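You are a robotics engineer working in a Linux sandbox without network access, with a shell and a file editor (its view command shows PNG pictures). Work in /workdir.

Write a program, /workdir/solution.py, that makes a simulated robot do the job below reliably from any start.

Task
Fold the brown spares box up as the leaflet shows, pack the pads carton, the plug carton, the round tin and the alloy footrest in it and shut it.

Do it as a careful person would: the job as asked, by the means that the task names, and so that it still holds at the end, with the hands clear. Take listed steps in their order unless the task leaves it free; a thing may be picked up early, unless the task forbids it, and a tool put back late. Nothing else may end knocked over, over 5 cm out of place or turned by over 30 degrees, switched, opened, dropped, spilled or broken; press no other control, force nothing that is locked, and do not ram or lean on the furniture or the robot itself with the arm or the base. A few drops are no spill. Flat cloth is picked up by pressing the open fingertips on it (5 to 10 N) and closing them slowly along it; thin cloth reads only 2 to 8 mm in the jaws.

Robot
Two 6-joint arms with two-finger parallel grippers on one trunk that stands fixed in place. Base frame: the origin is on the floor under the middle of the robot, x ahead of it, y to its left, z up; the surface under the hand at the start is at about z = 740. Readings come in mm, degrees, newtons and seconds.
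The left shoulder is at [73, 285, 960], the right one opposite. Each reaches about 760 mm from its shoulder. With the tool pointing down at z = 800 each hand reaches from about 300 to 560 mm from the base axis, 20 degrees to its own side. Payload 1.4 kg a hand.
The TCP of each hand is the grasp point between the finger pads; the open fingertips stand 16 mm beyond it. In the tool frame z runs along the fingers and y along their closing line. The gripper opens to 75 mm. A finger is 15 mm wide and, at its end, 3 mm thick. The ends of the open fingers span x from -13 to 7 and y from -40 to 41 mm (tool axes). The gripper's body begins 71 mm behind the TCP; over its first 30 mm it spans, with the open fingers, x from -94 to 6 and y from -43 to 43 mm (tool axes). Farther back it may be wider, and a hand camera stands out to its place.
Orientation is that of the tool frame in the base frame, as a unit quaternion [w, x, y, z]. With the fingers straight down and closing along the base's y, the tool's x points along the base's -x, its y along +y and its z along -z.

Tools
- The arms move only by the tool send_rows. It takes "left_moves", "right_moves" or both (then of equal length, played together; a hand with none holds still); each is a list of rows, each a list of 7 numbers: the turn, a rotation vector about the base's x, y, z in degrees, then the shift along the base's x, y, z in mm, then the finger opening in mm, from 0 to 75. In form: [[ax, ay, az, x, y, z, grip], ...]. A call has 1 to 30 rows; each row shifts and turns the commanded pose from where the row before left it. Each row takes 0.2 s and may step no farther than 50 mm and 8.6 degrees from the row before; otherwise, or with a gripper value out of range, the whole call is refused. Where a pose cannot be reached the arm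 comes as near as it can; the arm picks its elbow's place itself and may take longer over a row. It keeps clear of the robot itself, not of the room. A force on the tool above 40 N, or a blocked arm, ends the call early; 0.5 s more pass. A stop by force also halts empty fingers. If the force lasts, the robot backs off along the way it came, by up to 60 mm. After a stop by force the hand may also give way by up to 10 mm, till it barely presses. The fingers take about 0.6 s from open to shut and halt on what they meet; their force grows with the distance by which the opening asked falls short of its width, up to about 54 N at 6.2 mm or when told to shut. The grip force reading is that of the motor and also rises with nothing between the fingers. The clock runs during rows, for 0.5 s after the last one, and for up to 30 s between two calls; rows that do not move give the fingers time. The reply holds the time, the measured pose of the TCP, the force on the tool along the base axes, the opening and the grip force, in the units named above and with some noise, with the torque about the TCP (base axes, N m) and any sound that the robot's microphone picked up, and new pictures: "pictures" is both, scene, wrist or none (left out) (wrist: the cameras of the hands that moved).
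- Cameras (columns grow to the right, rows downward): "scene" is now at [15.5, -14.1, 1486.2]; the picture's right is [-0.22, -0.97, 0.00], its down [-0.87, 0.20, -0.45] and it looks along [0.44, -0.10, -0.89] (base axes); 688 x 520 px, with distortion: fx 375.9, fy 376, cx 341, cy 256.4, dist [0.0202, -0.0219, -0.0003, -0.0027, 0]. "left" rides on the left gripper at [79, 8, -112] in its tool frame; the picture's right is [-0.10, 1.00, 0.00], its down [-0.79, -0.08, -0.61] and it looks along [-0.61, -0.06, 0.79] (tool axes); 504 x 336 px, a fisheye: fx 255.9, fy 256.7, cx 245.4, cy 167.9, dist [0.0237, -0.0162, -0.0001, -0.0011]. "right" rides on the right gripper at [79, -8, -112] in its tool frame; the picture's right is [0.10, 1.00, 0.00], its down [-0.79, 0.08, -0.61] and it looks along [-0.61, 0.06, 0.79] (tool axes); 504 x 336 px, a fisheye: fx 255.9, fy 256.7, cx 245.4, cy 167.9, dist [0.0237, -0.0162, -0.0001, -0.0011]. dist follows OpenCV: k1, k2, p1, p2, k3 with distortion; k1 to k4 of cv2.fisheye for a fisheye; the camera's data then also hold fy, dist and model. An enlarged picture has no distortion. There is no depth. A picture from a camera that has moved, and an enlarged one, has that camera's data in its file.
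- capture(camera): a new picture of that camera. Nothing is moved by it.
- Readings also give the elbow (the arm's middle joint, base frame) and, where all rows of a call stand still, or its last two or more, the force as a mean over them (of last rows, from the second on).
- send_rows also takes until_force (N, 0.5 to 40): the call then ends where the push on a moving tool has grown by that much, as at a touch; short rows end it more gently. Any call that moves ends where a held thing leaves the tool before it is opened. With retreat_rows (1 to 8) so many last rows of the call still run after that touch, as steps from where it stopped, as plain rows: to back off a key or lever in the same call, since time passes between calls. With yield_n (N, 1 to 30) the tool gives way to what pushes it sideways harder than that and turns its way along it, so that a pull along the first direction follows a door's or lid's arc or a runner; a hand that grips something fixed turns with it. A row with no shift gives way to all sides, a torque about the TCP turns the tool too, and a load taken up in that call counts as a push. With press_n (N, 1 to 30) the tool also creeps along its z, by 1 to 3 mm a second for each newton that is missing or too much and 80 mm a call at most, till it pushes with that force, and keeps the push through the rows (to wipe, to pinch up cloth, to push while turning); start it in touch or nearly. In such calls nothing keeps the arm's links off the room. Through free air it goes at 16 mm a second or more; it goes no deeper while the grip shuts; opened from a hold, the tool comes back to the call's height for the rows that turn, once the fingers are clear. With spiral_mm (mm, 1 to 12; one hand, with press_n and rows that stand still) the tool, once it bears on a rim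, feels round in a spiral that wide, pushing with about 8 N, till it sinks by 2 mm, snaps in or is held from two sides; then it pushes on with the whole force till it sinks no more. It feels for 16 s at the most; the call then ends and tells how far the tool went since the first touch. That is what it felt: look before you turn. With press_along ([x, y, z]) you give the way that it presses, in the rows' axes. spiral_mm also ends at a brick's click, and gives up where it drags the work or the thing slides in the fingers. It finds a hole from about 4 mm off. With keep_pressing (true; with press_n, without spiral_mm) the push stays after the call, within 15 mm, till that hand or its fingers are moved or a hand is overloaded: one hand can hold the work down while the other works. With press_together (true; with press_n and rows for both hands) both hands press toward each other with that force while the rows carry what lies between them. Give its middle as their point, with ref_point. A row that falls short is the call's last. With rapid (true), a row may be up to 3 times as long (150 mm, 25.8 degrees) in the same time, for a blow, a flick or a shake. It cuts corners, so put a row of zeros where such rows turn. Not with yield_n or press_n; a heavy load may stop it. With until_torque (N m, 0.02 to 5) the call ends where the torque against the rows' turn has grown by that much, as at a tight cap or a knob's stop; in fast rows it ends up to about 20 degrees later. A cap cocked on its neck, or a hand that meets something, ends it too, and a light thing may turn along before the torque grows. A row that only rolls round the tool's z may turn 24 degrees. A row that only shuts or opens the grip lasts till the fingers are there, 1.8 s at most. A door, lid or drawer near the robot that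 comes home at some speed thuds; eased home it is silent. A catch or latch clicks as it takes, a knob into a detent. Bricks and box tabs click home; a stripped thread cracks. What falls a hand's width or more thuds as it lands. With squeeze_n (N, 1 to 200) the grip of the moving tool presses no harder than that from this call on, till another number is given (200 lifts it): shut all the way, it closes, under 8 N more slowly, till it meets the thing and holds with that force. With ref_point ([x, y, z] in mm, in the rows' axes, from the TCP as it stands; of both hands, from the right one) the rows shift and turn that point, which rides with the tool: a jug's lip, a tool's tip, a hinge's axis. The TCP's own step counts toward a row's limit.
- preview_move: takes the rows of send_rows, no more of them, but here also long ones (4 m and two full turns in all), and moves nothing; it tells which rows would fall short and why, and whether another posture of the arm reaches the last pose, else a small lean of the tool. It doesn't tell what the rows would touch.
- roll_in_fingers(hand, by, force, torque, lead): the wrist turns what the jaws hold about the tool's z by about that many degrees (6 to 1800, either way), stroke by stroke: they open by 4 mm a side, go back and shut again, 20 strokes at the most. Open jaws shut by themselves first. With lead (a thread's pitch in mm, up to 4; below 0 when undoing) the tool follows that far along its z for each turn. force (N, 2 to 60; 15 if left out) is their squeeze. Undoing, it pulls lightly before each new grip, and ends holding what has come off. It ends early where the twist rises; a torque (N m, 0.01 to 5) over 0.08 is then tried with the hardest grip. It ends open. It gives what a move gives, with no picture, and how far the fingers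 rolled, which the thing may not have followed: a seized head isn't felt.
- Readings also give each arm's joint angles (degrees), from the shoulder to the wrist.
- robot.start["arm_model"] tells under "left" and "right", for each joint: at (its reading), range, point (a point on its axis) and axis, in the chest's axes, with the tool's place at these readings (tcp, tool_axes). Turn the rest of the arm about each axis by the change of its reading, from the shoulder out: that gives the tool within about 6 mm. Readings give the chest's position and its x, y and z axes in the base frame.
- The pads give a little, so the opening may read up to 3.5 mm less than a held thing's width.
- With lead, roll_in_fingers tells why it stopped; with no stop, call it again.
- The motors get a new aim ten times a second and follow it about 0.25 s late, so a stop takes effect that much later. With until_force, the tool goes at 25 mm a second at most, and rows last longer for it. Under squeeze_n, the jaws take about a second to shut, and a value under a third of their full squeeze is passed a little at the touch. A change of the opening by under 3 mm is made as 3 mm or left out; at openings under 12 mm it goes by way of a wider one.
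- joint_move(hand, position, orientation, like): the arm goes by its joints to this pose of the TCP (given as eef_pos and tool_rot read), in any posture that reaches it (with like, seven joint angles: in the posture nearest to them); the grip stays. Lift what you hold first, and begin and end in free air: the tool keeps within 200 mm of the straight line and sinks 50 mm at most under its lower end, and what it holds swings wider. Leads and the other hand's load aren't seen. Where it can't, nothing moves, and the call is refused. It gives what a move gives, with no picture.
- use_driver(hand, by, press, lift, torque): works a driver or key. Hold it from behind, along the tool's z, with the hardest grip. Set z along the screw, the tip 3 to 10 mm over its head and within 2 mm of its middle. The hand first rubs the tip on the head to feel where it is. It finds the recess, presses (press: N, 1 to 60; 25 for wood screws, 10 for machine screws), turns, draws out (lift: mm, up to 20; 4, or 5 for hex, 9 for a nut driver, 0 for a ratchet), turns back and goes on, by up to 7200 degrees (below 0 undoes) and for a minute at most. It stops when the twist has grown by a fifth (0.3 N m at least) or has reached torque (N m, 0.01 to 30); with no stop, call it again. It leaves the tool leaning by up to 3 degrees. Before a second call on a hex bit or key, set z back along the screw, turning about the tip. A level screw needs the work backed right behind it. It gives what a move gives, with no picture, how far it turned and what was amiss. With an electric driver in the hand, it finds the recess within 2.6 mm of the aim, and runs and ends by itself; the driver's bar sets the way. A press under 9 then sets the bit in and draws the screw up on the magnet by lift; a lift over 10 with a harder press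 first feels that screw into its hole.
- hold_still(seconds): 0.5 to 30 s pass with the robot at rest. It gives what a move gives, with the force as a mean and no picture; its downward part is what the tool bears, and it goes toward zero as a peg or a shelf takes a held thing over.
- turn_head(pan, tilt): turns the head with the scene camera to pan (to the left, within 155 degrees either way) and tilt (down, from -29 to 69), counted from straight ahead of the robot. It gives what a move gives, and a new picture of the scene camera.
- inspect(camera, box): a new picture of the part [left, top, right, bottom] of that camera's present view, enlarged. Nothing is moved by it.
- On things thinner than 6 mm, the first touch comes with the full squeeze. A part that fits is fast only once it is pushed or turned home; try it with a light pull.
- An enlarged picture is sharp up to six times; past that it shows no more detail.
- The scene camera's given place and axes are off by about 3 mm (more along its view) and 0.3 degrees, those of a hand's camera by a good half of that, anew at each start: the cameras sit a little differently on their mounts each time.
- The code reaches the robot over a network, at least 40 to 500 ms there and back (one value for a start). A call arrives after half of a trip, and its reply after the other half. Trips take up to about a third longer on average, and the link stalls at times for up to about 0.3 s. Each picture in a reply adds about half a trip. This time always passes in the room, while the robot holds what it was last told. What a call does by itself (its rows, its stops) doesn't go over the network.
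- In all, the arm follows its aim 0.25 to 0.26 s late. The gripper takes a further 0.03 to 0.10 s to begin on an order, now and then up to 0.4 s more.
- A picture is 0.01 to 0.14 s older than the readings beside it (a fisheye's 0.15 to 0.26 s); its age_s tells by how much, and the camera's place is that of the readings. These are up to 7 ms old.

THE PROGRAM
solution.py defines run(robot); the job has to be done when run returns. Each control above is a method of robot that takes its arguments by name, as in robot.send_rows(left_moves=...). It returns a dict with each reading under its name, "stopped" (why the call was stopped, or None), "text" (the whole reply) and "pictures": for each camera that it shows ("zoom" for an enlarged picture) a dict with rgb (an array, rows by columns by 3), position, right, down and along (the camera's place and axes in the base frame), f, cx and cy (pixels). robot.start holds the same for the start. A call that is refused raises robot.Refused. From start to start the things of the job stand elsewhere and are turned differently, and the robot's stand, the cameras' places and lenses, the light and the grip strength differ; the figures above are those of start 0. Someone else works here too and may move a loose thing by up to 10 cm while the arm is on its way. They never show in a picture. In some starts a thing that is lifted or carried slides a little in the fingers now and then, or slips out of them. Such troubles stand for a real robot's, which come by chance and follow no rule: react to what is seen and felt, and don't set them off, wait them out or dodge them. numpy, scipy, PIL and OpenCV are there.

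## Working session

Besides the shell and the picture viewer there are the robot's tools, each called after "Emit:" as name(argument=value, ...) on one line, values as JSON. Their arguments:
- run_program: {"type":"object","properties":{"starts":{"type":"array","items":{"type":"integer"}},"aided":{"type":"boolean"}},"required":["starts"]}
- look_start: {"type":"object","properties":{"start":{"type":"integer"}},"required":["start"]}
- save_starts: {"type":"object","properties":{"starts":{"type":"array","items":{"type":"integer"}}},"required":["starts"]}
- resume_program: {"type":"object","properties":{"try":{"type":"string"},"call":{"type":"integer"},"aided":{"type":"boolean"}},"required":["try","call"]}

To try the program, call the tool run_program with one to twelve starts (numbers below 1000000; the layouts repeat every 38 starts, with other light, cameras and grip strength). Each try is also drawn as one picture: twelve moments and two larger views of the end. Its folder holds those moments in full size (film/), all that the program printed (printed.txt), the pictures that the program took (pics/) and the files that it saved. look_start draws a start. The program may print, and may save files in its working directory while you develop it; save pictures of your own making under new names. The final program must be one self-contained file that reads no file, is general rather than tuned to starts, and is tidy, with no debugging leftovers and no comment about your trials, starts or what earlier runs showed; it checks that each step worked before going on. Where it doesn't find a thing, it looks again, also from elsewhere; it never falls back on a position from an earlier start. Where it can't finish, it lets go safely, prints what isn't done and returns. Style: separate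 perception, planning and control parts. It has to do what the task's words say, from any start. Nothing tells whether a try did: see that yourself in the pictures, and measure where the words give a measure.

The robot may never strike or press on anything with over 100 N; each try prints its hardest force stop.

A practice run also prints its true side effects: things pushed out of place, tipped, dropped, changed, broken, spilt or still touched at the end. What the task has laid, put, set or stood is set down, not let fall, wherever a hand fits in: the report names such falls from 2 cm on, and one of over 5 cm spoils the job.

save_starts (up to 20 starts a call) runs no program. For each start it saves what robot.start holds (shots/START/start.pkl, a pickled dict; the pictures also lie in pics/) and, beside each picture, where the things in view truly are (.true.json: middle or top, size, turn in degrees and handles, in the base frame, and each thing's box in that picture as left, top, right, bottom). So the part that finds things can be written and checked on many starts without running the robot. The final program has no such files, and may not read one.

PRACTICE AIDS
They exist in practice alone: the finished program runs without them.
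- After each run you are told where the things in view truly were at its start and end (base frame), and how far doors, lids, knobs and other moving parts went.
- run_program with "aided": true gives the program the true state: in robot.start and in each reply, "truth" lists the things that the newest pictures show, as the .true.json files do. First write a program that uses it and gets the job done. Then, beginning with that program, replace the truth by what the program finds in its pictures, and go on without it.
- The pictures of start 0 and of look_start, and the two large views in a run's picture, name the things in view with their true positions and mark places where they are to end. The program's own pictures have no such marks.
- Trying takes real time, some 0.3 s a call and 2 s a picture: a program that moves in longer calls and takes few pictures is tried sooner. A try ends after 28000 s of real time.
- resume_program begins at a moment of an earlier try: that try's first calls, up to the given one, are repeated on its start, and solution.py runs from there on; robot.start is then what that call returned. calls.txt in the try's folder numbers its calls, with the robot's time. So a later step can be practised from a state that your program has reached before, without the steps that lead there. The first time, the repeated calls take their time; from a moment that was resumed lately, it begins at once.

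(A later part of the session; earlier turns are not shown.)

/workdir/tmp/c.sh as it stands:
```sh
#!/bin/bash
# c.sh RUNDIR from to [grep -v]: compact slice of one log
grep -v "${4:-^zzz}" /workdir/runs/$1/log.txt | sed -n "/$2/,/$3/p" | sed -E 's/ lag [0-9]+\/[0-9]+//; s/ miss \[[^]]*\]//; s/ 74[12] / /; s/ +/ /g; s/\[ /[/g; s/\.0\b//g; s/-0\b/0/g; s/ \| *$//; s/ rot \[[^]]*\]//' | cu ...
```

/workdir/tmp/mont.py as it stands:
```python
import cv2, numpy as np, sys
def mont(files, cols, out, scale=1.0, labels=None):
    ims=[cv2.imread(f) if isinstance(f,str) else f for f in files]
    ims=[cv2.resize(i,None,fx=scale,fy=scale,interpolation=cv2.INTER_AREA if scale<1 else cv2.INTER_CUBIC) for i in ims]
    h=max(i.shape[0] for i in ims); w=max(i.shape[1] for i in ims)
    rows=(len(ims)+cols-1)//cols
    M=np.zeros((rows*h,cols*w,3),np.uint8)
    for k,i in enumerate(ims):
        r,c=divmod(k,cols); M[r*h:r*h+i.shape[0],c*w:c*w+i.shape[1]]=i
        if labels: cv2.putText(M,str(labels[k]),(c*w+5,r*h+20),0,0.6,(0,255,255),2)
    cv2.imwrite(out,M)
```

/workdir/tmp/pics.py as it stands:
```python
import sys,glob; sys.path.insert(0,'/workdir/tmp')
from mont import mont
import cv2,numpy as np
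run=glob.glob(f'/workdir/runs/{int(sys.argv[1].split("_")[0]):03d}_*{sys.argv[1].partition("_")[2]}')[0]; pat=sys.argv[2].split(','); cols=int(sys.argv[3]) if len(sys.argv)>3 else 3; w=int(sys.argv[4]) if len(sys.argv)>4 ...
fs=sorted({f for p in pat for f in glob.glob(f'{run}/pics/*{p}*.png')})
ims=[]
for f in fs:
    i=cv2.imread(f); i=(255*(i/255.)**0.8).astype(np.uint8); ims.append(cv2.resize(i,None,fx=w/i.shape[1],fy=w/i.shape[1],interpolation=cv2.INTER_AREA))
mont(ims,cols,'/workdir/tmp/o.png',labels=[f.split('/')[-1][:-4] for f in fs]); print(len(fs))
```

```bash
cd /workdir && ls runs | tail -25; for d in runs/057_start*; do echo $d $(grep -c TROUBLE $d/log.txt) $(grep TROUBLE $d/log.txt | cut -c9-45 | tr '\n' ';' | cut -c1-260); done
```

```text
055_start28
055_start34
055_start35
055_start9
056_start0
056_start1
056_start11
056_start12
056_start17
056_start23
056_start24
056_start28
056_start3
056_start9
057_start0
057_start1
057_start11
057_start12
057_start17
057_start23
057_start24
057_start28
057_start3
057_start9
058_start23
runs/057_start0 4 the near_back ear does not stay in;the near_back ear does not stay in;the near_back ear does not stay in;the near_front ear does not stay in;
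runs/057_start1 8 the right arm cannot reach [339. -67.;the right arm cannot reach [ 337. -11;the right arm cannot reach [ 336. -11;the right arm cannot reach [ 336. -11;the right arm cannot reach [ 336. -11;the right arm cannot reach [ 336. -11;the right arm cannot reach [ 336
runs/057_start11 4 the front wall has not locked;the front wall has not locked;the box is not seen clearly;the box is not seen clearly;
runs/057_start12 9 the near panel does not stay up;the right arm cannot reach [336. -66.;the right arm cannot reach [ 335. -11;the right arm cannot reach [ 335. -11;the right arm cannot reach [ 334. -11;the right arm cannot reach [ 334. -11;the right arm cannot reach [ 334. -11;
runs/057_start17 8 the front wall has not locked;the front wall has not locked;the back wall does not stay up;the back wall does not stay up;the lid does not stay shut;the lid does not stay shut;the right arm cannot reach [ 425. -31;the right arm cannot reach [ 435. -37;
runs/057_start23 7 the near_back ear does not stay in;the near_front ear does not stay in;the near_front ear does not stay in;the front wall has not locked;the box is not seen clearly;the box is not seen clearly;the box is not seen clearly;
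runs/057_start24 4 the fingers did not get under the fro;the front wall has not locked;the box is not seen clearly;the box is not seen clearly;
runs/057_start28 4 the front wall has not locked;the box is not seen clearly;the right arm cannot reach [ 332. -47;the right arm cannot reach [ 331. -47;
runs/057_start3 4 the near_back ear does not stay in;the near_back ear does not stay in;the near_back ear does not stay in;the near_back ear does not stay in;
runs/057_start9 4 the front wall has not locked;the box is not seen clearly;the box is not seen clearly;the box is not seen clearly;
```

```bash
cd /workdir && for s in 0 3 23; do echo "=== $s"; tmp/c.sh 057_start$s "STEP fold the far side" "STEP turn the ears" "weak\|drag\|shut\|pinch" | cut -c1-140 | head -44; done
```

```text
=== 0
STEP fold the far side up 327.3
 look l True #146 n 135 sup 0.99 chi 3 box 372 129 7.7 (369 128 8) 
 look l True #148 n 152 sup 0.99 chi 0 box 372 131 7.9 (369 128 8) 
[353.1] lever 42 52 l g 31.1 gF 0 tip [2 0 -4] off [-3 0 -14] F [-6 -3 21] | (375 128 8 0) far=10 
[358.5] far | (372 128 8 0) 
 look l True #156 n 166 sup 0.99 chi 1 box 376 129 7.5 (372 128 8) far 12(10)
[370.1] lever 48 50 l g 48.3 gF 15 tip [1 -2 -4] off [3 -2 -7] F [-3 -1 20] | (372 128 7 0) far=64 
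[375.6] far | far=30 
 look l True #164 n 144 sup 0.96 chi 1 box 372 127 7.2 (371 127 7) far 22(30)
[392.2] bent 48 l g 3.7 gF 54 tip [-5 -7 -3] off [0 -7 -6] F [7 -5 17] | (366 124 4 1) far=131 
[397.8] far | (354 128 4 0) far=69 
 look l True #173 n 121 sup 0.89 chi 7 box 356 130 4.6 (354 128 4) far 65(69)
[408.2] hold r g 0 gF 40 tip [-18 -103 0] off [-8 7 -3] F [0 -4 23]
[411.2] over l g 0 gF 41 tip [-33 3 31] off [1 3 2] F [-6 4 4] | far=136 far_front=-2 
[413.8] pressed l g 0 gF 40 tip [-46 3 16] off [-8 3 -8] F [7 1 30] | far=148 far_back=-23 far_front=-23 
[419.3] far | far=83 far_back=-10 far_front=-10 
 look l True #185 n 138 sup 0.86 chi 3 box 357 129 3.9 (353 129 4) far 79(83)
CHECKPOINT 5 185
STEP fold the near side up 421.3
 look l True #192 n 101 sup 0.85 chi 36 box 394 119 5.7 (390 120 6) 
 look l True #194 n 137 sup 0.93 chi 6 box 394 121 5.9 (390 120 6) 
[448.8] lever 42 52 l g 30.9 gF 0 tip [3 -3 -6] off [-1 -3 -16] F [-2 1 15] | near=5 
[454] near | (388 121 7 0) 
 look l True #202 n 139 sup 0.93 chi 1 box 392 126 6.7 (388 121 7) near 5(5)
[464.3] lever 46 52 l g 32.3 gF 0 tip [10 -2 -7] off [6 -2 -16] F [-6 1 15] | near=1 
[469.8] near | (383 121 6 0) near=4 
 look l True #210 n 140 sup 0.95 chi 1 box 388 124 6.4 (383 121 6) near 5(4)
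[481.6] lever 42 52 l g 48.3 gF 16 tip [2 -3 -5] off [3 -3 -9] F [-3 0 16] | near=47 
[486.9] near | near=18 
 look l True #218 n 138 sup 0.93 chi 4 box 384 125 6.3 (380 121 6) near 15(18)
[498.9] lever 48 49 l g 40.6 gF 10 tip [2 -4 -1] off [2 -4 -7] F [-3 1 17] | near=76 
[504.4] near | (377 121 6 0) near=36 
 look l True #226 n 131 sup 0.90 chi 3 box 383 125 6.3 (377 121 6) near 29(36)
[516.3] lever 48 44 l g 29.1 gF 0 tip [-4 -3 -6] off [-6 -3 -15] F [-2 0 16] | near=108 
[521.9] near | near=53 
 look l True #234 n 115 sup 0.87 chi 1 box 376 125 6.3 (371 121 6) near 50(53)
 look l True #240 n 92 sup 0.79 chi 22 box 396 117 6.8 (392 117 7) 
 look l True #242 n 159 sup 0.87 chi 0 box 396 118 6.7 (392 117 7) 
[549.6] bent 52 l g 4.6 gF 54 tip [-15 -3 0] off [-10 -3 -2] F [-3 -2 18] | (400 116 745 5 2) near=131 
[555.1] near | (400 119 8 0) near=70 
 look l True #251 n 143 sup 0.84 chi 5 box 405 120 7.4 (400 119 8) near 64(70)
[566] hold r g 0 gF 40 tip [-15 -104 -1] off [-5 6 -4] F [0 -4 23]
[568.9] over l g 0 gF 42 tip [-36 1 31] off [-2 1 2] F [0 1 7] | near=137 near_front=-2 near_back=-2 
[570.9] pressed l g 0 gF 42 tip [-42 -1 26] off [-4 -1 2] F [-4 -2 16] | near=144 near_front=-14 near_back=-15 
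=== 3
STEP fold the far side up 230.5
 look l True #96 n 133 sup 1.00 chi 1 box 367 132 7.3 (368 136 7) 
 look l True #98 n 150 sup 0.99 chi 1 box 367 133 7.4 (368 136 7) 
[256.6] lever 42 52 l g 31.9 gF 0 tip [-1 -2 -2] off [-5 -2 -12] F [-6 -2 21] | (375 137 7 0) far=7 
[261.9] far | (372 138 7 0) 
 look l True #106 n 148 sup 1.00 chi 1 box 371 132 6.8 (372 138 7) far 4(7)
[273.4] lever 42 52 l g 49.3 gF 14 tip [-2 -3 -3] off [0 -3 -7] F [-6 -1 23] | far=50 
[278.7] far | (371 137 7 0) far=20 
 look l True #114 n 151 sup 0.99 chi 3 box 369 133 6.5 (371 137 7) far 15(20)
[290.1] lever 48 50 l g 44 gF 13 tip [1 -3 -2] off [3 -3 -7] F [-5 -1 20] | far=76 
[295.7] far | (371 138 6 0) far=37 
 look l True #122 n 135 sup 0.94 chi 5 box 367 132 5.8 (371 138 6) far 28(37)
[311.5] bent 48 l g 4 gF 51 tip [-7 -6 -2] off [-2 -6 -5] F [7 -5 16] | (367 137 3 0) far=131 
[316.9] far | (356 139 3 0) far=70 
 look l True #131 n 91 sup 0.78 chi 4 box 355 136 2.9 (356 139 3) far 67(70)
[327.2] hold r g 0 gF 38 tip [-16 -106 4] off [-6 4 1] F [0 -7 23]
[330] over l g 0 gF 38 tip [-32 2 32] off [2 2 3] F [-5 2 5] | far=136 far_back=-2 far_front=-2 
[332.6] pressed l g 0 gF 38 tip [-43 2 17] off [-5 2 -6] F [11 -1 30] | far=148 far_back=-22 far_front=-22 
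[338.2] far | far=83 far_back=-9 far_front=-9 
 look l True #143 n 140 sup 0.88 chi 3 box 354 135 3 (355 140 3) far 79(83)
CHECKPOINT 5 143
STEP fold the near side up 340.2
 look l True #151 n 98 sup 0.82 chi 33 box 395 120 3.9 (394 126 4) 
 look l True #153 n 138 sup 0.94 chi 6 box 395 122 4 (394 126 4) 
[369.3] lever 42 52 l g 34.8 gF 0 tip [-3 -1 0] off [-6 -1 -9] F [-2 0 15] | near=8 
[374.6] near
 look l True #161 n 141 sup 0.95 chi 1 box 390 124 4 (389 126 4) near 13(8)
[386.3] lever 48 50 l g 47.7 gF 14 tip [-1 -2 0] off [1 -2 -4] F [-5 1 16] | (387 126 4 0) near=52 
[391.9] near | (390 127 4 0) near=20 
 look l True #169 n 139 sup 0.95 chi 3 box 391 125 4.3 (390 127 4) near 18(20)
[403.7] lever 48 49 l g 40.3 gF 11 tip [-1 -3 4] off [-1 -3 -2] F [0 0 16] | near=77 
[409.2] near | (389 127 4 0) near=37 
 look l True #177 n 122 sup 0.92 chi 2 box 390 124 4.6 (389 127 4) near 34(37)
 look l True #179 n 164 sup 0.90 chi 3 box 389 123 4.5 (389 127 4) 
[423.6] lever 54 40 l g 24.2 gF 0 tip [-6 -2 -1] off [-7 -2 -11] F [-2 1 15] | near=116 far=60 
[429.1] near | near=58 far=66 
 look l True #187 n 144 sup 0.79 chi 15 box 387 127 5.3 (388 127 5) near 58(58) far 83(66)
[444.1] bent 54 l g 5.3 gF 51 tip [-10 -6 5] off [-4 -6 3] F [-7 0 19] | (388 128 746 3 3) near=134 far=63 far_back=-7 
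[449.6] near | (390 130 6 0) near=71 far=66 
 look l True #196 n 123 sup 0.72 chi 20 box 390 126 6.4 (390 130 6) near 70(71) far 83(66)
[460.2] hold r g 0 gF 39 tip [-16 -104 4] off [-6 6 1] F [-2 -6 24] | far_front=-7 
[463] over l g 0 gF 37 tip [-33 -1 30] off [2 -1 1] F [-2 -1 10] | near=138 near_front=-4 near_back=-4 
[465.1] pressed l g 0 gF 37 tip [-36 -2 26] off [2 -2 2] F [-5 0 16] | near=144 near_front=-16 near_back=-16 
[470.5] near | near=81 near_front=-4 near_back=-4 
=== 23
STEP fold the far side up 280.6
 look l True #104 n 157 sup 0.99 chi 2 box 375 128 0.1 (381 130 0) 
 look l True #106 n 162 sup 0.99 chi 0 box 376 127 0 (381 130 0) 
[314.6] lever 42 52 l g 34.9 gF 0 tip [0 -2 3] off [-3 -2 -6] F [-4 -1 20] | (387 129 0 0) far=9 
[321.1] far | (384 130 -1 0) 
 look l True #114 n 161 sup 0.99 chi 5 box 378 127 0.7 (384 130 -1) far 6(9)
[335.3] lever 48 51 l g 48.5 gF 16 tip [-1 0 2] off [1 0 -2] F [-5 0 19] | far=62 
[341.9] far | (385 130 -1 0) far=30 
 look l True #122 n 140 sup 0.89 chi 4 box 376 127 -1.2 (385 130 -1) far 18(30)
[355.7] lever 48 48 l g 32.5 gF 3 tip [2 1 2] off [0 1 -7] F [-2 -1 17] | (389 130 -1 0) far=102 
[362.3] far | (379 132 -2 0) far=52 inner=42 
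 look l True #130 n 122 sup 0.88 chi 3 box 371 129 -2.7 (379 132 -2) far 47(52)
[380.1] bent 58 l g 4.4 gF 58 tip [-5 -4 6] off [0 -4 4] F [7 -6 17] | (378 131 744 -5 1) far=140 far_back=-12 far_front=-12 near=2 
[387.5] far | (366 134 -5 0) far=75 far_back=0 far_front=0 
 look l True #139 n 66 sup 0.96 chi 2 box 359 133 -4.8 (366 134 -5) far 88(75)
[400.7] hold r g 0 gF 41 tip [-16 -106 -1] off [-6 4 -4] F [-2 -8 23] | (367 137 -5 0) 
[403.9] over l g 0 gF 44 tip [-29 3 34] off [5 3 5] F [-6 4 6] | far=137 far_back=-2 far_front=-2 
[407] pressed l g 0 gF 44 tip [-40 4 20] off [-2 3 -4] F [9 -2 30] | far=148 far_back=-24 far_front=-24 
[413.9] far | far=85 far_back=-11 far_front=-11 
 look l True #151 n 141 sup 0.88 chi 4 box 360 136 -4.5 (366 137 -5) far 81(85)
CHECKPOINT 5 151
STEP fold the near side up 416.1
 look l True #159 n 114 sup 0.82 chi 31 box 397 119 -3.8 (404 123 -4) 
 look l True #161 n 142 sup 0.95 chi 1 box 398 122 -3.7 (404 123 -4) 
[452.1] lever 40 52 l g 30.7 gF 0 tip [1 0 0] off [-5 0 -9] F [-2 -1 15] | (398 124 -4 0) near=3 
[458.5] near | (402 125 -4 0) 
 look l True #169 n 140 sup 0.95 chi 1 box 396 125 -3.3 (402 125 -4) near 7(4)
[471.6] lever 40 52 l g 32.3 gF 0 tip [1 0 1] off [-3 0 -8] F [-3 1 16]
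[478] near
 look l True #177 n 138 sup 0.95 chi 0 box 393 126 -3.3 (398 126 -4) near 6(4)
[491.4] lever 40 52 l g 33.6 gF 0 tip [-1 -1 1] off [-5 -1 -8] F [-1 -1 16] | (391 125 -4 0) near=6 
[497.7] near
 look l True #185 n 143 sup 0.95 chi 0 box 385 126 -3.9 (391 126 -4) near 6(6)
[511.3] lever 42 52 l g 49.1 gF 14 tip [-3 -2 0] off [-1 -2 -3] F [-3 0 17] | near=52 
[517.8] near | (386 128 -5 0) near=18 
 look l True #193 n 141 sup 0.95 chi 0 box 381 128 -4.2 (386 128 -5) near 18(18)
[531.9] lever 42 49 l g 46.2 gF 16 tip [-3 -3 1] off [-1 -2 -3] F [-2 0 17] | near=66 
[537.7] near | (384 128 -5 0) near=33 
 look l True #201 n 127 sup 0.86 chi 3 box 381 128 -4.5 (384 128 -5) near 24(33)
[551.1] lever 42 47 l g 32.1 gF 0 tip [-6 -3 1] off [-8 -3 -7] F [-1 -1 16] | near=97 
[557.5] near | near=48 
 look l True #209 n 115 sup 0.89 chi 1 box 373 129 -4.6 (378 129 -5) near 46(48)
 look l True #216 n 104 sup 0.79 chi 25 box 400 117 -4 (407 121 -4) 
 look l True #218 n 156 sup 0.87 chi 1 box 401 119 -3.9 (407 121 -4) 
```

```bash
cd /workdir && sed -n 286,300p runs/057_start0/calls.txt | cut -c1-260; ls runs/057_start0/pics | grep -v json | sed -n 50,75p | tr '\n' ' '; grep -n "got near_back" runs/05[567]_start*/log.txt | sed -E 's/ lag [0-9]+\/[0-9]+//; s/runs\///; s/log.txt:[0-9]+://' | awk -F/ '!s[$1]++' | cut -c1-170
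```

```text
286 649.0 s send_rows
287 649.1 s capture
288 652.6 s send_rows
289 656.5 s send_rows
290 657.7 s send_rows
291 660.3 s send_rows
292 664.6 s send_rows
293 664.7 s capture
294 667.2 s send_rows
295 668.8 s send_rows
296 670.8 s send_rows
297 671.8 s send_rows
298 671.9 s capture
299 674.6 s send_rows
300 676.8 s send_rows
262_left.png 271_left.png 277_left.png 279_left.png 289_left.png 302_left.png 305_zoom.png 315_left.png 318_scene.png 319_zoom.png 321_left.png 327_left.png 333_left.png 339_left.png 344_left.png 354_scene.png 355_zoom.png 356_zoom.png 362_left.png 368_left.png 373_left.png 383_scene.png 384_zoom.png 385_zoom.png 391_left.png 397_left.png 055_start0/[703.1] got near_back l g 0.0 gF 42 tip [-82 120 30] off [-1 0 -2] rot [0 0 0] F [1 1 2] | near=72 
055_start1/[595.1] got near_back l g 2.0 gF 54 tip [-87 119 32] off [ 4 0 -1] rot [-0 -1 0] F [-2 3 2] | near_back=13 near=83 
055_start11/[653.0] got near_back l g 2.1 gF 54 tip [-90 120 31] off [-0 1 -3] rot [ 0 -0 0] F [-1 2 2] | near_back=12 near=84 
055_start15/[535.4] got near_back l g 0.0 gF 44 tip [-81 119 30] off [-1 0 -2] rot [-0 -0 -0] F [0 0 2] | near=72 
055_start18/[559.9] got near_back l g 0.0 gF 40 tip [-82 119 29] off [-1 -0 -3] rot [ 0 -0 -0] F [-1 1 2] | near_front=-3 near=63 
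055_start23/[699.1] got near_back l g 0.0 gF 42 tip [-84 121 28] off [-2 2 -4] rot [0 0 0] F [1 0 1] | near=73 
055_start28/[666.1] got near_back l g 2.1 gF 53 tip [-90 119 32] off [ 2 -1 -1] rot [-0 -0 0] F [-1 0 2] | near_back=12 near=84 
055_start34/[511.4] got near_back l g 2.0 gF 51 tip [-88 121 31] off [ 1 1 -3] rot [ 0 -0 0] F [0 0 2] | near_back=12 near=84 
055_start35/[543.0] got near_back l g 0.0 gF 44 tip [-90 122 27] off [-8 3 -5] rot [ 1 1 -0] F [-4 2 2] | (374 8 741 -3 0) near_back=-3 near_front=-3 near=60 
055_start9/[597.4] got near_back l g 2.2 gF 51 tip [-93 119 32] off [ 1 0 -2] rot [-0 -0 -0] F [-2 0 2] | near_back=12 near=84 
056_start0/[649.5] got near_back l g 2.0 gF 54 tip [-92 119 32] off [ 0 0 -2] rot [-0 -0 0] F [-2 1 2] | near_back=13 near=84 
056_start1/[680.3] got near_back l g 2.0 gF 54 tip [-90 120 31] off [ 1 1 -3] rot [ 0 -0 0] F [-0 0 2] | near_back=13 near=84 
056_start11/[603.1] got near_back l g 2.1 gF 54 tip [-90 120 32] off [ 3 1 -2] rot [ 0 -1 0] F [-1 -0 1] | near_back=12 near=83 
056_start12/[665.4] got near_back l g 2.0 gF 57 tip [-91 118 33] off [ 1 -1 -1] rot [-0 -0 0] F [ 0 -2 1] | (372 23 742 2 0) near_back=13 near=84 
056_start23/[639.0] got near_back l g 2.1 gF 58 tip [-90 121 31] off [ 1 2 -3] rot [-0 -1 0] F [0 2 2] | (383 19 741 2 0) near_back=13 
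056_start24/[661.1] got near_back l g 1.9 gF 54 tip [-90 119 31] off [ 2 -0 -3] rot [ 0 -0 0] F [-0 -0 2] | near_back=13 near=84 
056_start28/[694.4] got near_back l g 2.0 gF 53 tip [-87 119 31] off [ 2 0 -3] rot [ 0 -0 0] F [ 1 0 -0] | near_back=12 near=84 
056_start3/[567.4] got near_back l g 2.0 gF 51 tip [-89 119 31] off [ 1 -1 -2] rot [-0 -0 0] F [ 1 -1 1] | (378 31 742 4 0) near_back=13 near=84 
057_start0/[668.8] got near_back l g 0.0 gF 40 tip [-97 122 28] off [-8 3 -6] rot [ 0 1 -0] F [-5 2 2] | (377 17 742 3 0) near=63 
057_start1/[618.7] got near_back l g 2.0 gF 55 tip [-89 120 31] off [ 0 1 -3] rot [ 0 -0 0] F [0 2 3] | near_back=13 near=84 
057_start11/[664.5] got near_back l g 2.1 gF 54 tip [-90 120 30] off [-1 1 -4] rot [0 0 0] F [-1 -1 1] | near_back=13 near=84 
057_start12/[902.3] got near_back l g 2.0 gF 57 tip [-90 120 30] off [-1 1 -4] rot [0 0 0] F [-0 2 2] | near_back=12 near=85 
057_start17/[772.2] got near_back l g 2.0 gF 54 tip [-89 122 32] off [-0 3 -1] rot [ 1 -0 0] F [-1 0 4] | near_back=12 near=84 
057_start23/[715.6] got near_back l g 0.0 gF 44 tip [-92 120 29] off [-4 1 -4] rot [ 1 0 -0] F [-2 1 2] | near_front=-4 near=61 
057_start24/[606.0] got near_back l g 2.1 gF 54 tip [-90 120 32] off [-2 1 -2] rot [0 0 0] F [-1 2 4] | near_back=12 near=84 
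057_start28/[743.1] got near_back l g 2.1 gF 53 tip [-86 121 32] off [ 2 1 -2] rot [ 0 -1 0] F [-1 2 3] | near_back=12 near=83 
057_start3/[553.1] got near_back l g 0.0 gF 39 tip [-92 122 31] off [-3 3 -2] rot [ 1 1 -0] F [-0 1 2] | (371 28 741 1 0) near_back=-1 near=63 
057_start9/[566.6] got near_back l g 2.2 gF 51 tip [-90 120 31] off [-1 1 -3] rot [0 0 0] F [-1 1 2] | near_back=12 near=84 
```

```bash
cd /workdir && python3 tmp/pics.py 057_start0 333_left,339_left,344_left,355_zoom 2 640; grep -n "near=" runs/057_start0/log.txt | sed -n 10,16p | cut -c1-200; grep "got near_back" -m1 -B3 runs/057_start0/joints.txt
```

```text
4
138:[521.9] near | near=53 
145:[545.4] pinch l g 2.0 gF 54 tip [-0 -1 -2] off [ 4 -1 -4] rot [ 0 1 -0] F [-4 0 12] lag 22/4 | (385 115 741 7 0) near=91 
146:[549.6] bent 52 l g 4.6 gF 54 tip [-15 -3 -0] off [-10 -3 -2] rot [ 1 -3 -3] F [-3 -2 18] lag 38/2 | (400 116 745 5 2) near=131 
147:[555.1] near | (400 119 741 8 0) near=70 
150:[568.9] over l g 0.0 gF 42 tip [-36  1 31] off [-2 1 2] rot [ 0 -1 0] F [-0 1 7] lag 12/1 | near=137 near_front=-2 near_back=-2 
151:[570.9] pressed l g 0.0 gF 42 tip [-42 -1 26] off [-4 -1 2] rot [ 1 -1 0] F [-4 -2 16] lag 19/2 | near=144 near_front=-14 near_back=-15 
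152:[576.4] near | near=80 near_front=-3 near_back=-3 
 over                  dq [-0.2  1.9  0.7 -1.9 -0.1 -0.1] tau [ 0.06  1.9   0.97 -0.2  -0.41  0.13] lead [ 1.  1.  1. -1.  1.  1.] trim [ 0.1  0.  -0.1 -0.2 -0.1  0. ]
 pressed               dq [-0.5  2.5  1.2 -2.4 -1.2  0.1] tau [-1.18  4.35  2.2  -0.21 -0.45  0.04] lead [ 1.  1.  1. -1.  1.  1.] trim [ 0.1  0.  -0.1 -0.2 -0.1  0. ]
hold                   dq [ 1.   2.9  2.7 -0.7  7.7 -0.8] tau [ 1.68  7.94  4.11  0.07  1.34 -0.35] lead [ 1.   1.   1.  -1.  -0.8  1. ] trim [-0.  -0.  -0.3 -0.1  0.   0.1]
 got near_back         dq [-0.2  0.4 -0.7 -0.3  0.6  0.6] tau [-0.37 -0.39 -1.97 -1.19  0.27  0.26] lead [ 1.   1.   0.9 -1.   1.   1. ] trim [-0.  -0.  -0.3 -0.3  0.2  0.1]
```

View /workdir/tmp/o.png

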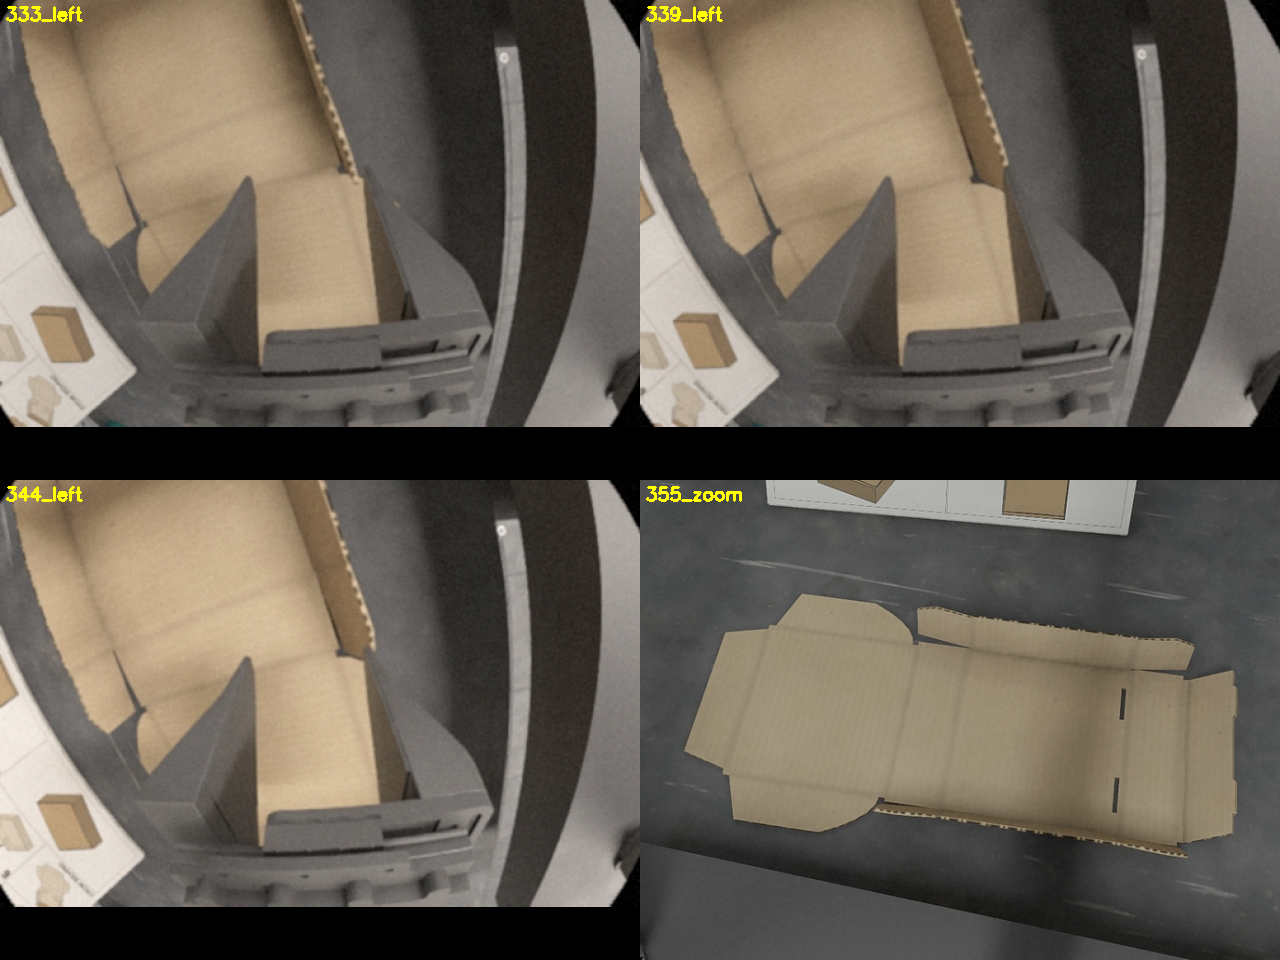

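```bash
cd /workdir && grep -v "^zzz" runs/058_start23/log.txt | sed -n 1,32p | sed -E 's/ 74[12] / /; s/ +/ /g; s/\[ /[/g; s/\.0\b//g; s/-0\b/0/g; s/ \| *$//' | cut -c1-190; sed -n 1,75p lib/b_model.py
```

```text
restored 615 1557.7 1558.2
STEP shut the lid None
 look HEAD True #619 n 226 sup 0.80 chi 0 box 382 -79 2 (387 -80 2) back 35(0) lid 2(0)
 look r True #621 n 144 sup 0.79 chi 13 box 381 -82 1.8 (387 -80 2) 
[1579.9] hold r g 0 gF 43 tip [-2 -67 53] off [-2 5 -5] rot [5 2 -1] F [-6 -3 14] lag 14/7 | (387 -80 2 0) pads(383 -46 753 91 0) plug(435 -75 753 91 0) tin(376 -115 753 -61 0) rest(330 -75 
[1586.2] half l g 0 gF 43 tip [-82 -2 115] off [2 -2 -5] rot [1 0 0] F [-6 5 1] lag 8/1 | lid=54 far_wing=98 near_wing=96 back=91 
[1591.5] follow [0 0 0] l g 0 gF 43 tip [2 -2 98] off [2 3 -2] rot [1 0 0] F [-9 8 0] lag 11/1 | lid=65 
[1592.9] follow [0 0 0] l g 0 gF 43 tip [2 -2 98] off [2 3 -2] rot [1 0 0] F [-8 8 1] lag 11/1
[1592.9] low l g 0 gF 43 tip [-92 -2 99] off [3 -2 -2] rot [1 0 0] F [-8 8 1] lag 11/1
[1596.5] flap 64 r g 0 gF 42 tip [-1 -85 110] off [-1 1 -3] rot [0 0 0] F [-2 1 3] lag 6/2
[1596.5] left l g 0 gF 43 tip [-93 -3 100] off [3 -3 0] rot [1 0 0] F [-8 8 0] lag 10/0
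[1598.1] flap 64 r g 0 gF 42 tip [-1 -78 100] off [-1 1 -4] rot [0 -1 0] F [0 -2 4] lag 11/3 | flap=73 lid=67 
[1598.1] left l g 0 gF 43 tip [-97 -1 99] off [-1 -1 -1] rot [0 0 0] F [-8 8 0] lag 10/0
[1599.7] flap 64 r g 0 gF 43 tip [-5 -65 95] off [-5 8 -5] rot [0 0 1] F [-2 -2 4] lag 9/3 | (386 -76 2 0) pads(382 -42 753 91 0) plug(434 -71 753 91 0) tin(375 -111 753 -61 0) rest(329 -71 
[1599.7] left l g 0 gF 43 tip [-101 0 98] off [-5 0 -2] rot [0 -1 0] F [-4 5 1] lag 12/1
[1601.3] flap 64 r g 0 gF 43 tip [-6 -55 95] off [-6 10 -2] rot [1 0 1] F [4 -5 -1] lag 14/3 | (385 -66 2 0) pads(380 -32 753 91 0) plug(433 -61 753 91 0) tin(374 -101 753 -60 0) rest(328 -6
[1601.3] left l g 0 gF 43 tip [-102 1 97] off [-7 1 -3] rot [0 -1 -1] F [-6 7 2] lag 14/1
[1603.1] flap 70 r g 0 gF 43 tip [-7 -55 87] off [-7 13 6] rot [3 1 1] F [-3 -2 4] lag 7/2 | flap=81 lid=78 
[1603.1] left l g 0 gF 43 tip [-104 1 90] off [-4 1 0] rot [0 0 -1] F [-5 9 3] lag 18/1
[1604.6] flap 74 r g 0 gF 43 tip [-7 -55 87] off [-7 15 17] rot [4 1 0] F [-6 -1 6] lag 11/1
[1604.6] left l g 0 gF 43 tip [-104 1 90] off [-2 1 7] rot [0 0 -1] F [2 4 8] lag 26/0
[1606.2] flap 78 r g 0 gF 43 tip [-6 -55 86] off [-6 17 27] rot [6 2 0] F [-6 -2 7] lag 19/4
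[1606.2] left l g 0 gF 43 tip [-105 1 89] off [-1 1 13] rot [0 0 -1] F [0 6 11] lag 36/1
[1610.1] out r g 0 gF 43 tip [0 -121 78] off [0 2 1] rot [0 0 0] F [-6 4 3] lag 6/1 | lid=89 flap=37 
[1611.9] home 6 l g 0 gF 43 tip [-110 -1 58] off [-4 -1 4] rot [-1 0 0] F [1 0 11] lag 51/7 | flap=12 
[1613.8] home 13 l g 0 gF 42 tip [-109 -1 55] off [-3 -1 1] rot [-1 0 0] F [0 1 18] lag 87/13 | flap=2 
[1617.1] shut | flap=23 lid=69 
 look HEAD True #648 n 119 sup 0.62 chi 13 box 380 -68 2.3 (385 -65 2) lid 90(69) flap 90(23)
 overhang 123.7
TROUBLE the lid does not stay shut
 look HEAD True #652 n 182 sup 0.66 chi 13 box 380 -67 2.3 (385 -65 2) back 50(90) lid 45(69) flap 58(23)
 look HEAD True #654 n 147 sup 0.68 chi 13 box 380 -66 2.3 (385 -65 2) back 52(90) lid 51(69) flap 58(23)


# ======================================================================
# The blank. Box frame: origin under the floor's middle, y towards the lid
# ======================================================================

CARD = 2.8


class Panel:
    """A rigid panel of the flat blank; a positive fold lifts it off the bench."""

    def __init__(self, parent, outline, outward=(0, 0), offset=0.0):
        self.parent = parent
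        self.outline = np.array(outline, float)
        self.outward = vec(*outward, 0)
        self.hinge = self.outward * offset + Z * CARD / 2
        self.axis = np.cross(self.outward, Z)
        self.depth = (self.outline @ self.outward[:2]).max() - offset


def symmetric(half):
    return list(half) + [(-x, y) for x, y in reversed(half)]


def make_panels():
    """The panels of the flat blank; each outline's last edge is its own crease."""
    panels = {
        "floor": Panel(None, symmetric([(91.5, -86.6), (91.5, 86.6)])),
        "front": Panel("floor", symmetric([(91.5, -86.6), (91.5, -89.5), (93.2, -95), (93.2, -139.7)]),
                       (0, -1), 86.6),
        "top": Panel("front", symmetric([(89.2, -139.7), (89.0, -146.4)]), (0, -1), 139.7),
        "inner": Panel("top", symmetric([(89.0, -146.4), (86.6, -197.3), (68.8, -197.3), (66.8, -200.2),
                                         (35.2, -200.2), (33.2, -197.3)]), (0, -1), 146.4),
        "back": Panel("floor", symmetric([(91.5, 86.6), (91.5, 139.6)]), (0, 1), 86.6),
        "lid": Panel("back", symmetric([(87.4, 139.6), (87.4, 145.7), (87.4, 294.5), (87.4, 302.0)]),
                     (0, 1), 139.6),
        "flap": Panel("lid", symmetric([(82.3, 302.0), (70.8, 346.0)]), (0, 1), 302.0),
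    }
    for name, s in (("near", -1), ("far", 1)):
        panels[name] = Panel("floor", [(s * 91.5, -83.3), (s * 144.4, -83.3), (s * 144.4, 83.3), (s * 91.5, 83.3)],
                             (s, 0), 91.5)
        for end, e in (("front", -1), ("back", 1)):
            ear = [(94.6, 83.3), (94.6, 142.8), (132.5, 142.8), (142.3, 123.4), (142.3, 83.3)]
            panels[name + "_" + end] = Panel(name, [(s * x, e * y) for x, y in ear], (0, e), 83.3)
        wing = [(87.4, 145.7), (96, 147.5), (106, 154), (114.5, 163.5), (122.5, 176.5), (132, 195), (132, 276),
                (87.4, 294.5)]
        panels[name + "_wing"] = Panel("lid", [(s * x, y) for x, y in wing], (s, 0), 87.4)
    return panels


PANELS = make_panels()
SLOTS = [np.array([(s * 32.7, -77.5), (s * 69, -77.5), (s * 69, -82.2), (s * 32.7, -82.2)], float) for s in (-1, 1)]


class Box:
    """Where the blank lies (x, y, yaw) and how far each crease is folded."""

    def __init__(self, x, y, yaw, **folds):
        self.state = dict({name: 0.0 for name in PANELS}, x=x, y=y, yaw=yaw, z=0.0, roll=0.0, pitch=0.0)
        self.state.update(folds)

    def changed(self, **values):
        return Box(**dict(self.state, **values))

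    def __getitem__(self, key):
        return self.state[key]

    @property
    def pose(self):
        s = self.state
        return frame(turn(Z, s["yaw"]) @ turn(vec(s["roll"], s["pitch"], 0)), (s["x"], s["y"], TABLE_Z + s["z"]))

    def frames(self):
        """For each panel the motion from the flat blank's coordinates into the world."""
```

```bash
cd /workdir && grep -n "def hand_parts" -A22 lib/*.py | cut -d- -f3- | cut -c1-200; cat tmp/dev.py | head -60
```

```text
lib/a_geom.py:209:def hand_parts(opening):
    """The hand as convex point sets in the tool frame: two fingers, body, wrist, camera."""
    fingers = []
    for s in (-1, 1):
        inner = s * opening / 2
        fingers.append(corners((-3, 6), (inner, inner + 3 * s), (16,))
                       + corners((-60, 8), (inner, inner + 22 * s), (-55,))
                       + corners((-92, 8), (inner, inner + 22 * s), (-71,)))
    return [np.array(part, float) for part in fingers + [
        corners((-94, 8), (-52, 52), (-66, -101)),
        corners((-78, -10), (-34, 34), (-101, -200)),
        corners((68, 100), (-22, 22), (-106, -138)) + corners((-12,), (-8, 8), (-112, -130))]]


def gap(a, b):
    """Distance between two convex point sets; 0 if they overlap."""
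    points = (a[:, None] - b[None]).reshape(-1, 3)
    weights = nnls(np.vstack([points.T, np.full(len(points), 1e4)]), vec(0, 0, 0, 1e4), maxiter=2000)[0]
    return np.linalg.norm(weights @ points)


def clearance(these, those, enough=60.0):
    """Least distance between two lists of convex point sets, up to enough."""
import sys,glob,json,pickle,os
sys.path.insert(0,'/workdir/tmp')
from mont import mont
for f in sorted(glob.glob('/workdir/lib/[a-j]_*.py')): exec(compile(open(f).read(),f,'exec'))
np.set_printoptions(linewidth=200,suppress=True,precision=1)
TRUTH={}; log=print; truth_of=lambda r:{}; tell=seen=lambda *a,**k:None
def loadview(base):
    c=json.load(open(base+'.json')); c['rgb']=cv2.imread(base+'.png')[...,::-1].copy(); return View(c)
def startof(s): return pickle.load(open(f'/workdir/shots/{s%38}/start.pkl','rb'))
def truthof(s):
    T={}
    for c in ('scene','left','right'):
        for t in json.load(open(f'/workdir/shots/{s%38}/pics/000_{c}.true.json'))['things']: T[t['name']]=t
    return T
class Stub:
    def __init__(s,n): s.start=startof(n); s.calls=0
def jobof(n): return Job(Stub(n))
def _unflat(o, seen, robot):
    if isinstance(o, tuple) and o and isinstance(o[0], str) and o[0][:1] == '@':
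        if o[0] == '@robot': return robot
        if o[0] == '@ref': return seen[o[1]]
        x = seen[o[1]] = object.__new__(globals()[o[2]]); x.__dict__.update(_unflat(o[3], seen, robot)); return x
    if isinstance(o, dict): return {k: _unflat(v, seen, robot) for k, v in o.items()}
    if isinstance(o, (list, tuple)): return type(o)(_unflat(v, seen, robot) for v in o)
    return o
def ckof(path): return _unflat(pickle.load(open(path,'rb'))[1],{},None)
def draw(view,box,cam=None,fit=None,k=1.0,col=(0,255,0)):
    im=cv2.resize(view.rgb[...,::-1].copy(),None,fx=k,fy=k,interpolation=cv2.INTER_CUBIC)
    fr=box.frames()
    for n,p in PANELS.items():
        o=p.outline; pts=np.concatenate([np.linspace(a,b,8) for a,b in zip(o,np.roll(o,-1,0))])
        uv=(view.project(apply(fr[n],np.c_[pts,np.full(len(pts),CARD)]),cam)+0.5)*k-0.5
        cv2.polylines(im,[np.round(np.clip(uv,-5e3,5e3)*8).astype(np.int32)],True,col,1,cv2.LINE_AA,3)
    if fit is not None and fit.count:
        for p,g in zip(fit.pixels,fit.good): cv2.circle(im,tuple(int(x) for x in (p+0.5)*k),1,(255,255,0) if g else (0,0,255),-1)
    return im
```

```bash
cd /workdir && ls runs/058_start23/pics | grep -v json | tr '\n' ' '; grep -v "^zzz" runs/058_start23/log.txt | sed -n 33,75p | sed -E 's/ 74[12] / /; s/ +/ /g; s/\[ /[/g; s/\.0\b//g; s/-0\b/0/g; s/ \| *$//; s/pads\(.*//' | grep "=\|look\|TROU" | cut -c1-150
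```

```text
677_right.png 678_scene.png 680_scene.png 681_zoom.png 683_right.png 701_right.png 702_scene.png 709_scene.png 710_zoom.png 711_zoom.png 712_zoom.png 713_scene.png 714_zoom.png 715_scene.png 716_zoom.png 718_right.png 720_scene.png 721_zoom.png 723_right.png 741_right.png 742_scene.png 749_scene.png 750_zoom.png 751_zoom.png 752_zoom.png 753_scene.png 754_zoom.png 755_scene.png 756_zoom.png 757_scene.png 758_zoom.png 760_right.png 762_scene.png 763_zoom.png 765_right.png 783_right.png 784_scene.png 791_scene.png 792_zoom.png 793_zoom.png 794_zoom.png 795_scene.png 796_zoom.png 797_scene.png 798_zoom.png 799_scene.png 800_zoom.png 802_right.png 804_scene.png 805_zoom.png 806_scene.png 807_zoom.png  weak look 0.56 n 102
 weak look 0.43 n 73
 look r False #656 n 73 sup 0.43 chi 13 box 380 -66 2.3 (385 -65 2) back 52(90) lid 51(69) flap 58(23)
 look HEAD True #659 n 147 sup 0.68 chi 13 box 380 -67 2.3 (385 -65 2) back 51(90) lid 53(69) flap 58(23)
 weak look 0.60 n 104
 weak look 0.57 n 67
 look r False #661 n 67 sup 0.57 chi 13 box 380 -67 2.3 (385 -65 2) back 51(90) lid 53(69) flap 58(23)
[1658.4] hold r g 0 gF 43 tip [-6 -67 53] off [-6 5 -5] rot [5 3 -1] F [-6 -4 14] lag 14/7 | (385 -64 2 0) near_back=89 far_back=89 
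[1671.4] follow [0 -1 -3] l g 0 gF 43 tip [7 -15 128] off [7 -10 28] rot [-4 -1 0] F [-2 5 11] lag 54/8 | lid=56 far_back=122 
[1675] flap 64 r g 0 gF 43 tip [0 -87 111] off [0 -1 -3] rot [0 0 0] F [-1 -1 3] lag 7/2 | rest(333 -127 753 -89 0) far_wing=96 back=74 
[1679.7] flap 64 r g 0 gF 43 tip [-8 -49 101] off [-8 16 4] rot [2 1 2] F [3 -2 2] lag 5/1 | near_back=124 back=76 
[1683.1] flap 74 r g 0 gF 43 tip [-6 -52 87] off [-6 18 17] rot [5 0 1] F [-2 0 5] lag 10/1 | near_wing=99 far_wing=101 near=91 back=78 
[1688.6] out r g 0 gF 43 tip [1 -123 79] off [1 0 2] rot [0 0 0] F [-6 2 3] lag 6/1 | plug(441 -141 753 89 0) far_wing=105 near_wing=96 back=82 
[1690.4] home 6 l g 0 gF 43 tip [-136 -9 101] off [-30 -9 47] rot [-9 -2 -1] F [-1 2 19] lag 99/15 | lid=59 far_wing=107 back=84 
 look HEAD True #688 n 120 sup 0.71 chi 13 box 381 -127 3.2 (386 -124 3) back 90(77) lid 90(57) flap 90(-6) near_back 90(123)
TROUBLE the lid does not stay shut
 look HEAD False #692 n 121 sup 0.54 chi 13 box 381 -125 3.2 (386 -124 3) back 50(77) flap 58(-6) near_back 92(123)
 look HEAD False #694 n 125 sup 0.56 chi 13 box 381 -125 3.2 (386 -124 3) back 50(77) flap 58(-6) near_back 92(123)
 look HEAD True #696 n 164 sup 0.64 chi 13 box 381 -127 3.2 (386 -124 3) back 59(77) lid 40(57) flap 58(-6) near_back 92(123)
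 weak look 0.62 n 109
 weak look 0.62 n 108
 look r False #698 n 108 sup 0.62 chi 13 box 381 -127 3.2 (386 -124 3) back 59(77) lid 40(53) flap 58(-6) near_back 92(123)
 look HEAD True #701 n 164 sup 0.65 chi 13 box 381 -127 3.2 (386 -124 3) back 59(77) lid 40(53) flap 58(-6) near_back 92(123)
 weak look 0.61 n 107
 weak look 0.63 n 111
 look r False #703 n 111 sup 0.63 chi 13 box 381 -127 3.2 (386 -124 3) back 59(77) lid 40(53) flap 58(-6) near_back 92(123)
```

```bash
cd /workdir && python3 tmp/pics.py 058_start23 681_zoom,701_right,710_zoom,718_right 2 640
```

```text
4
```

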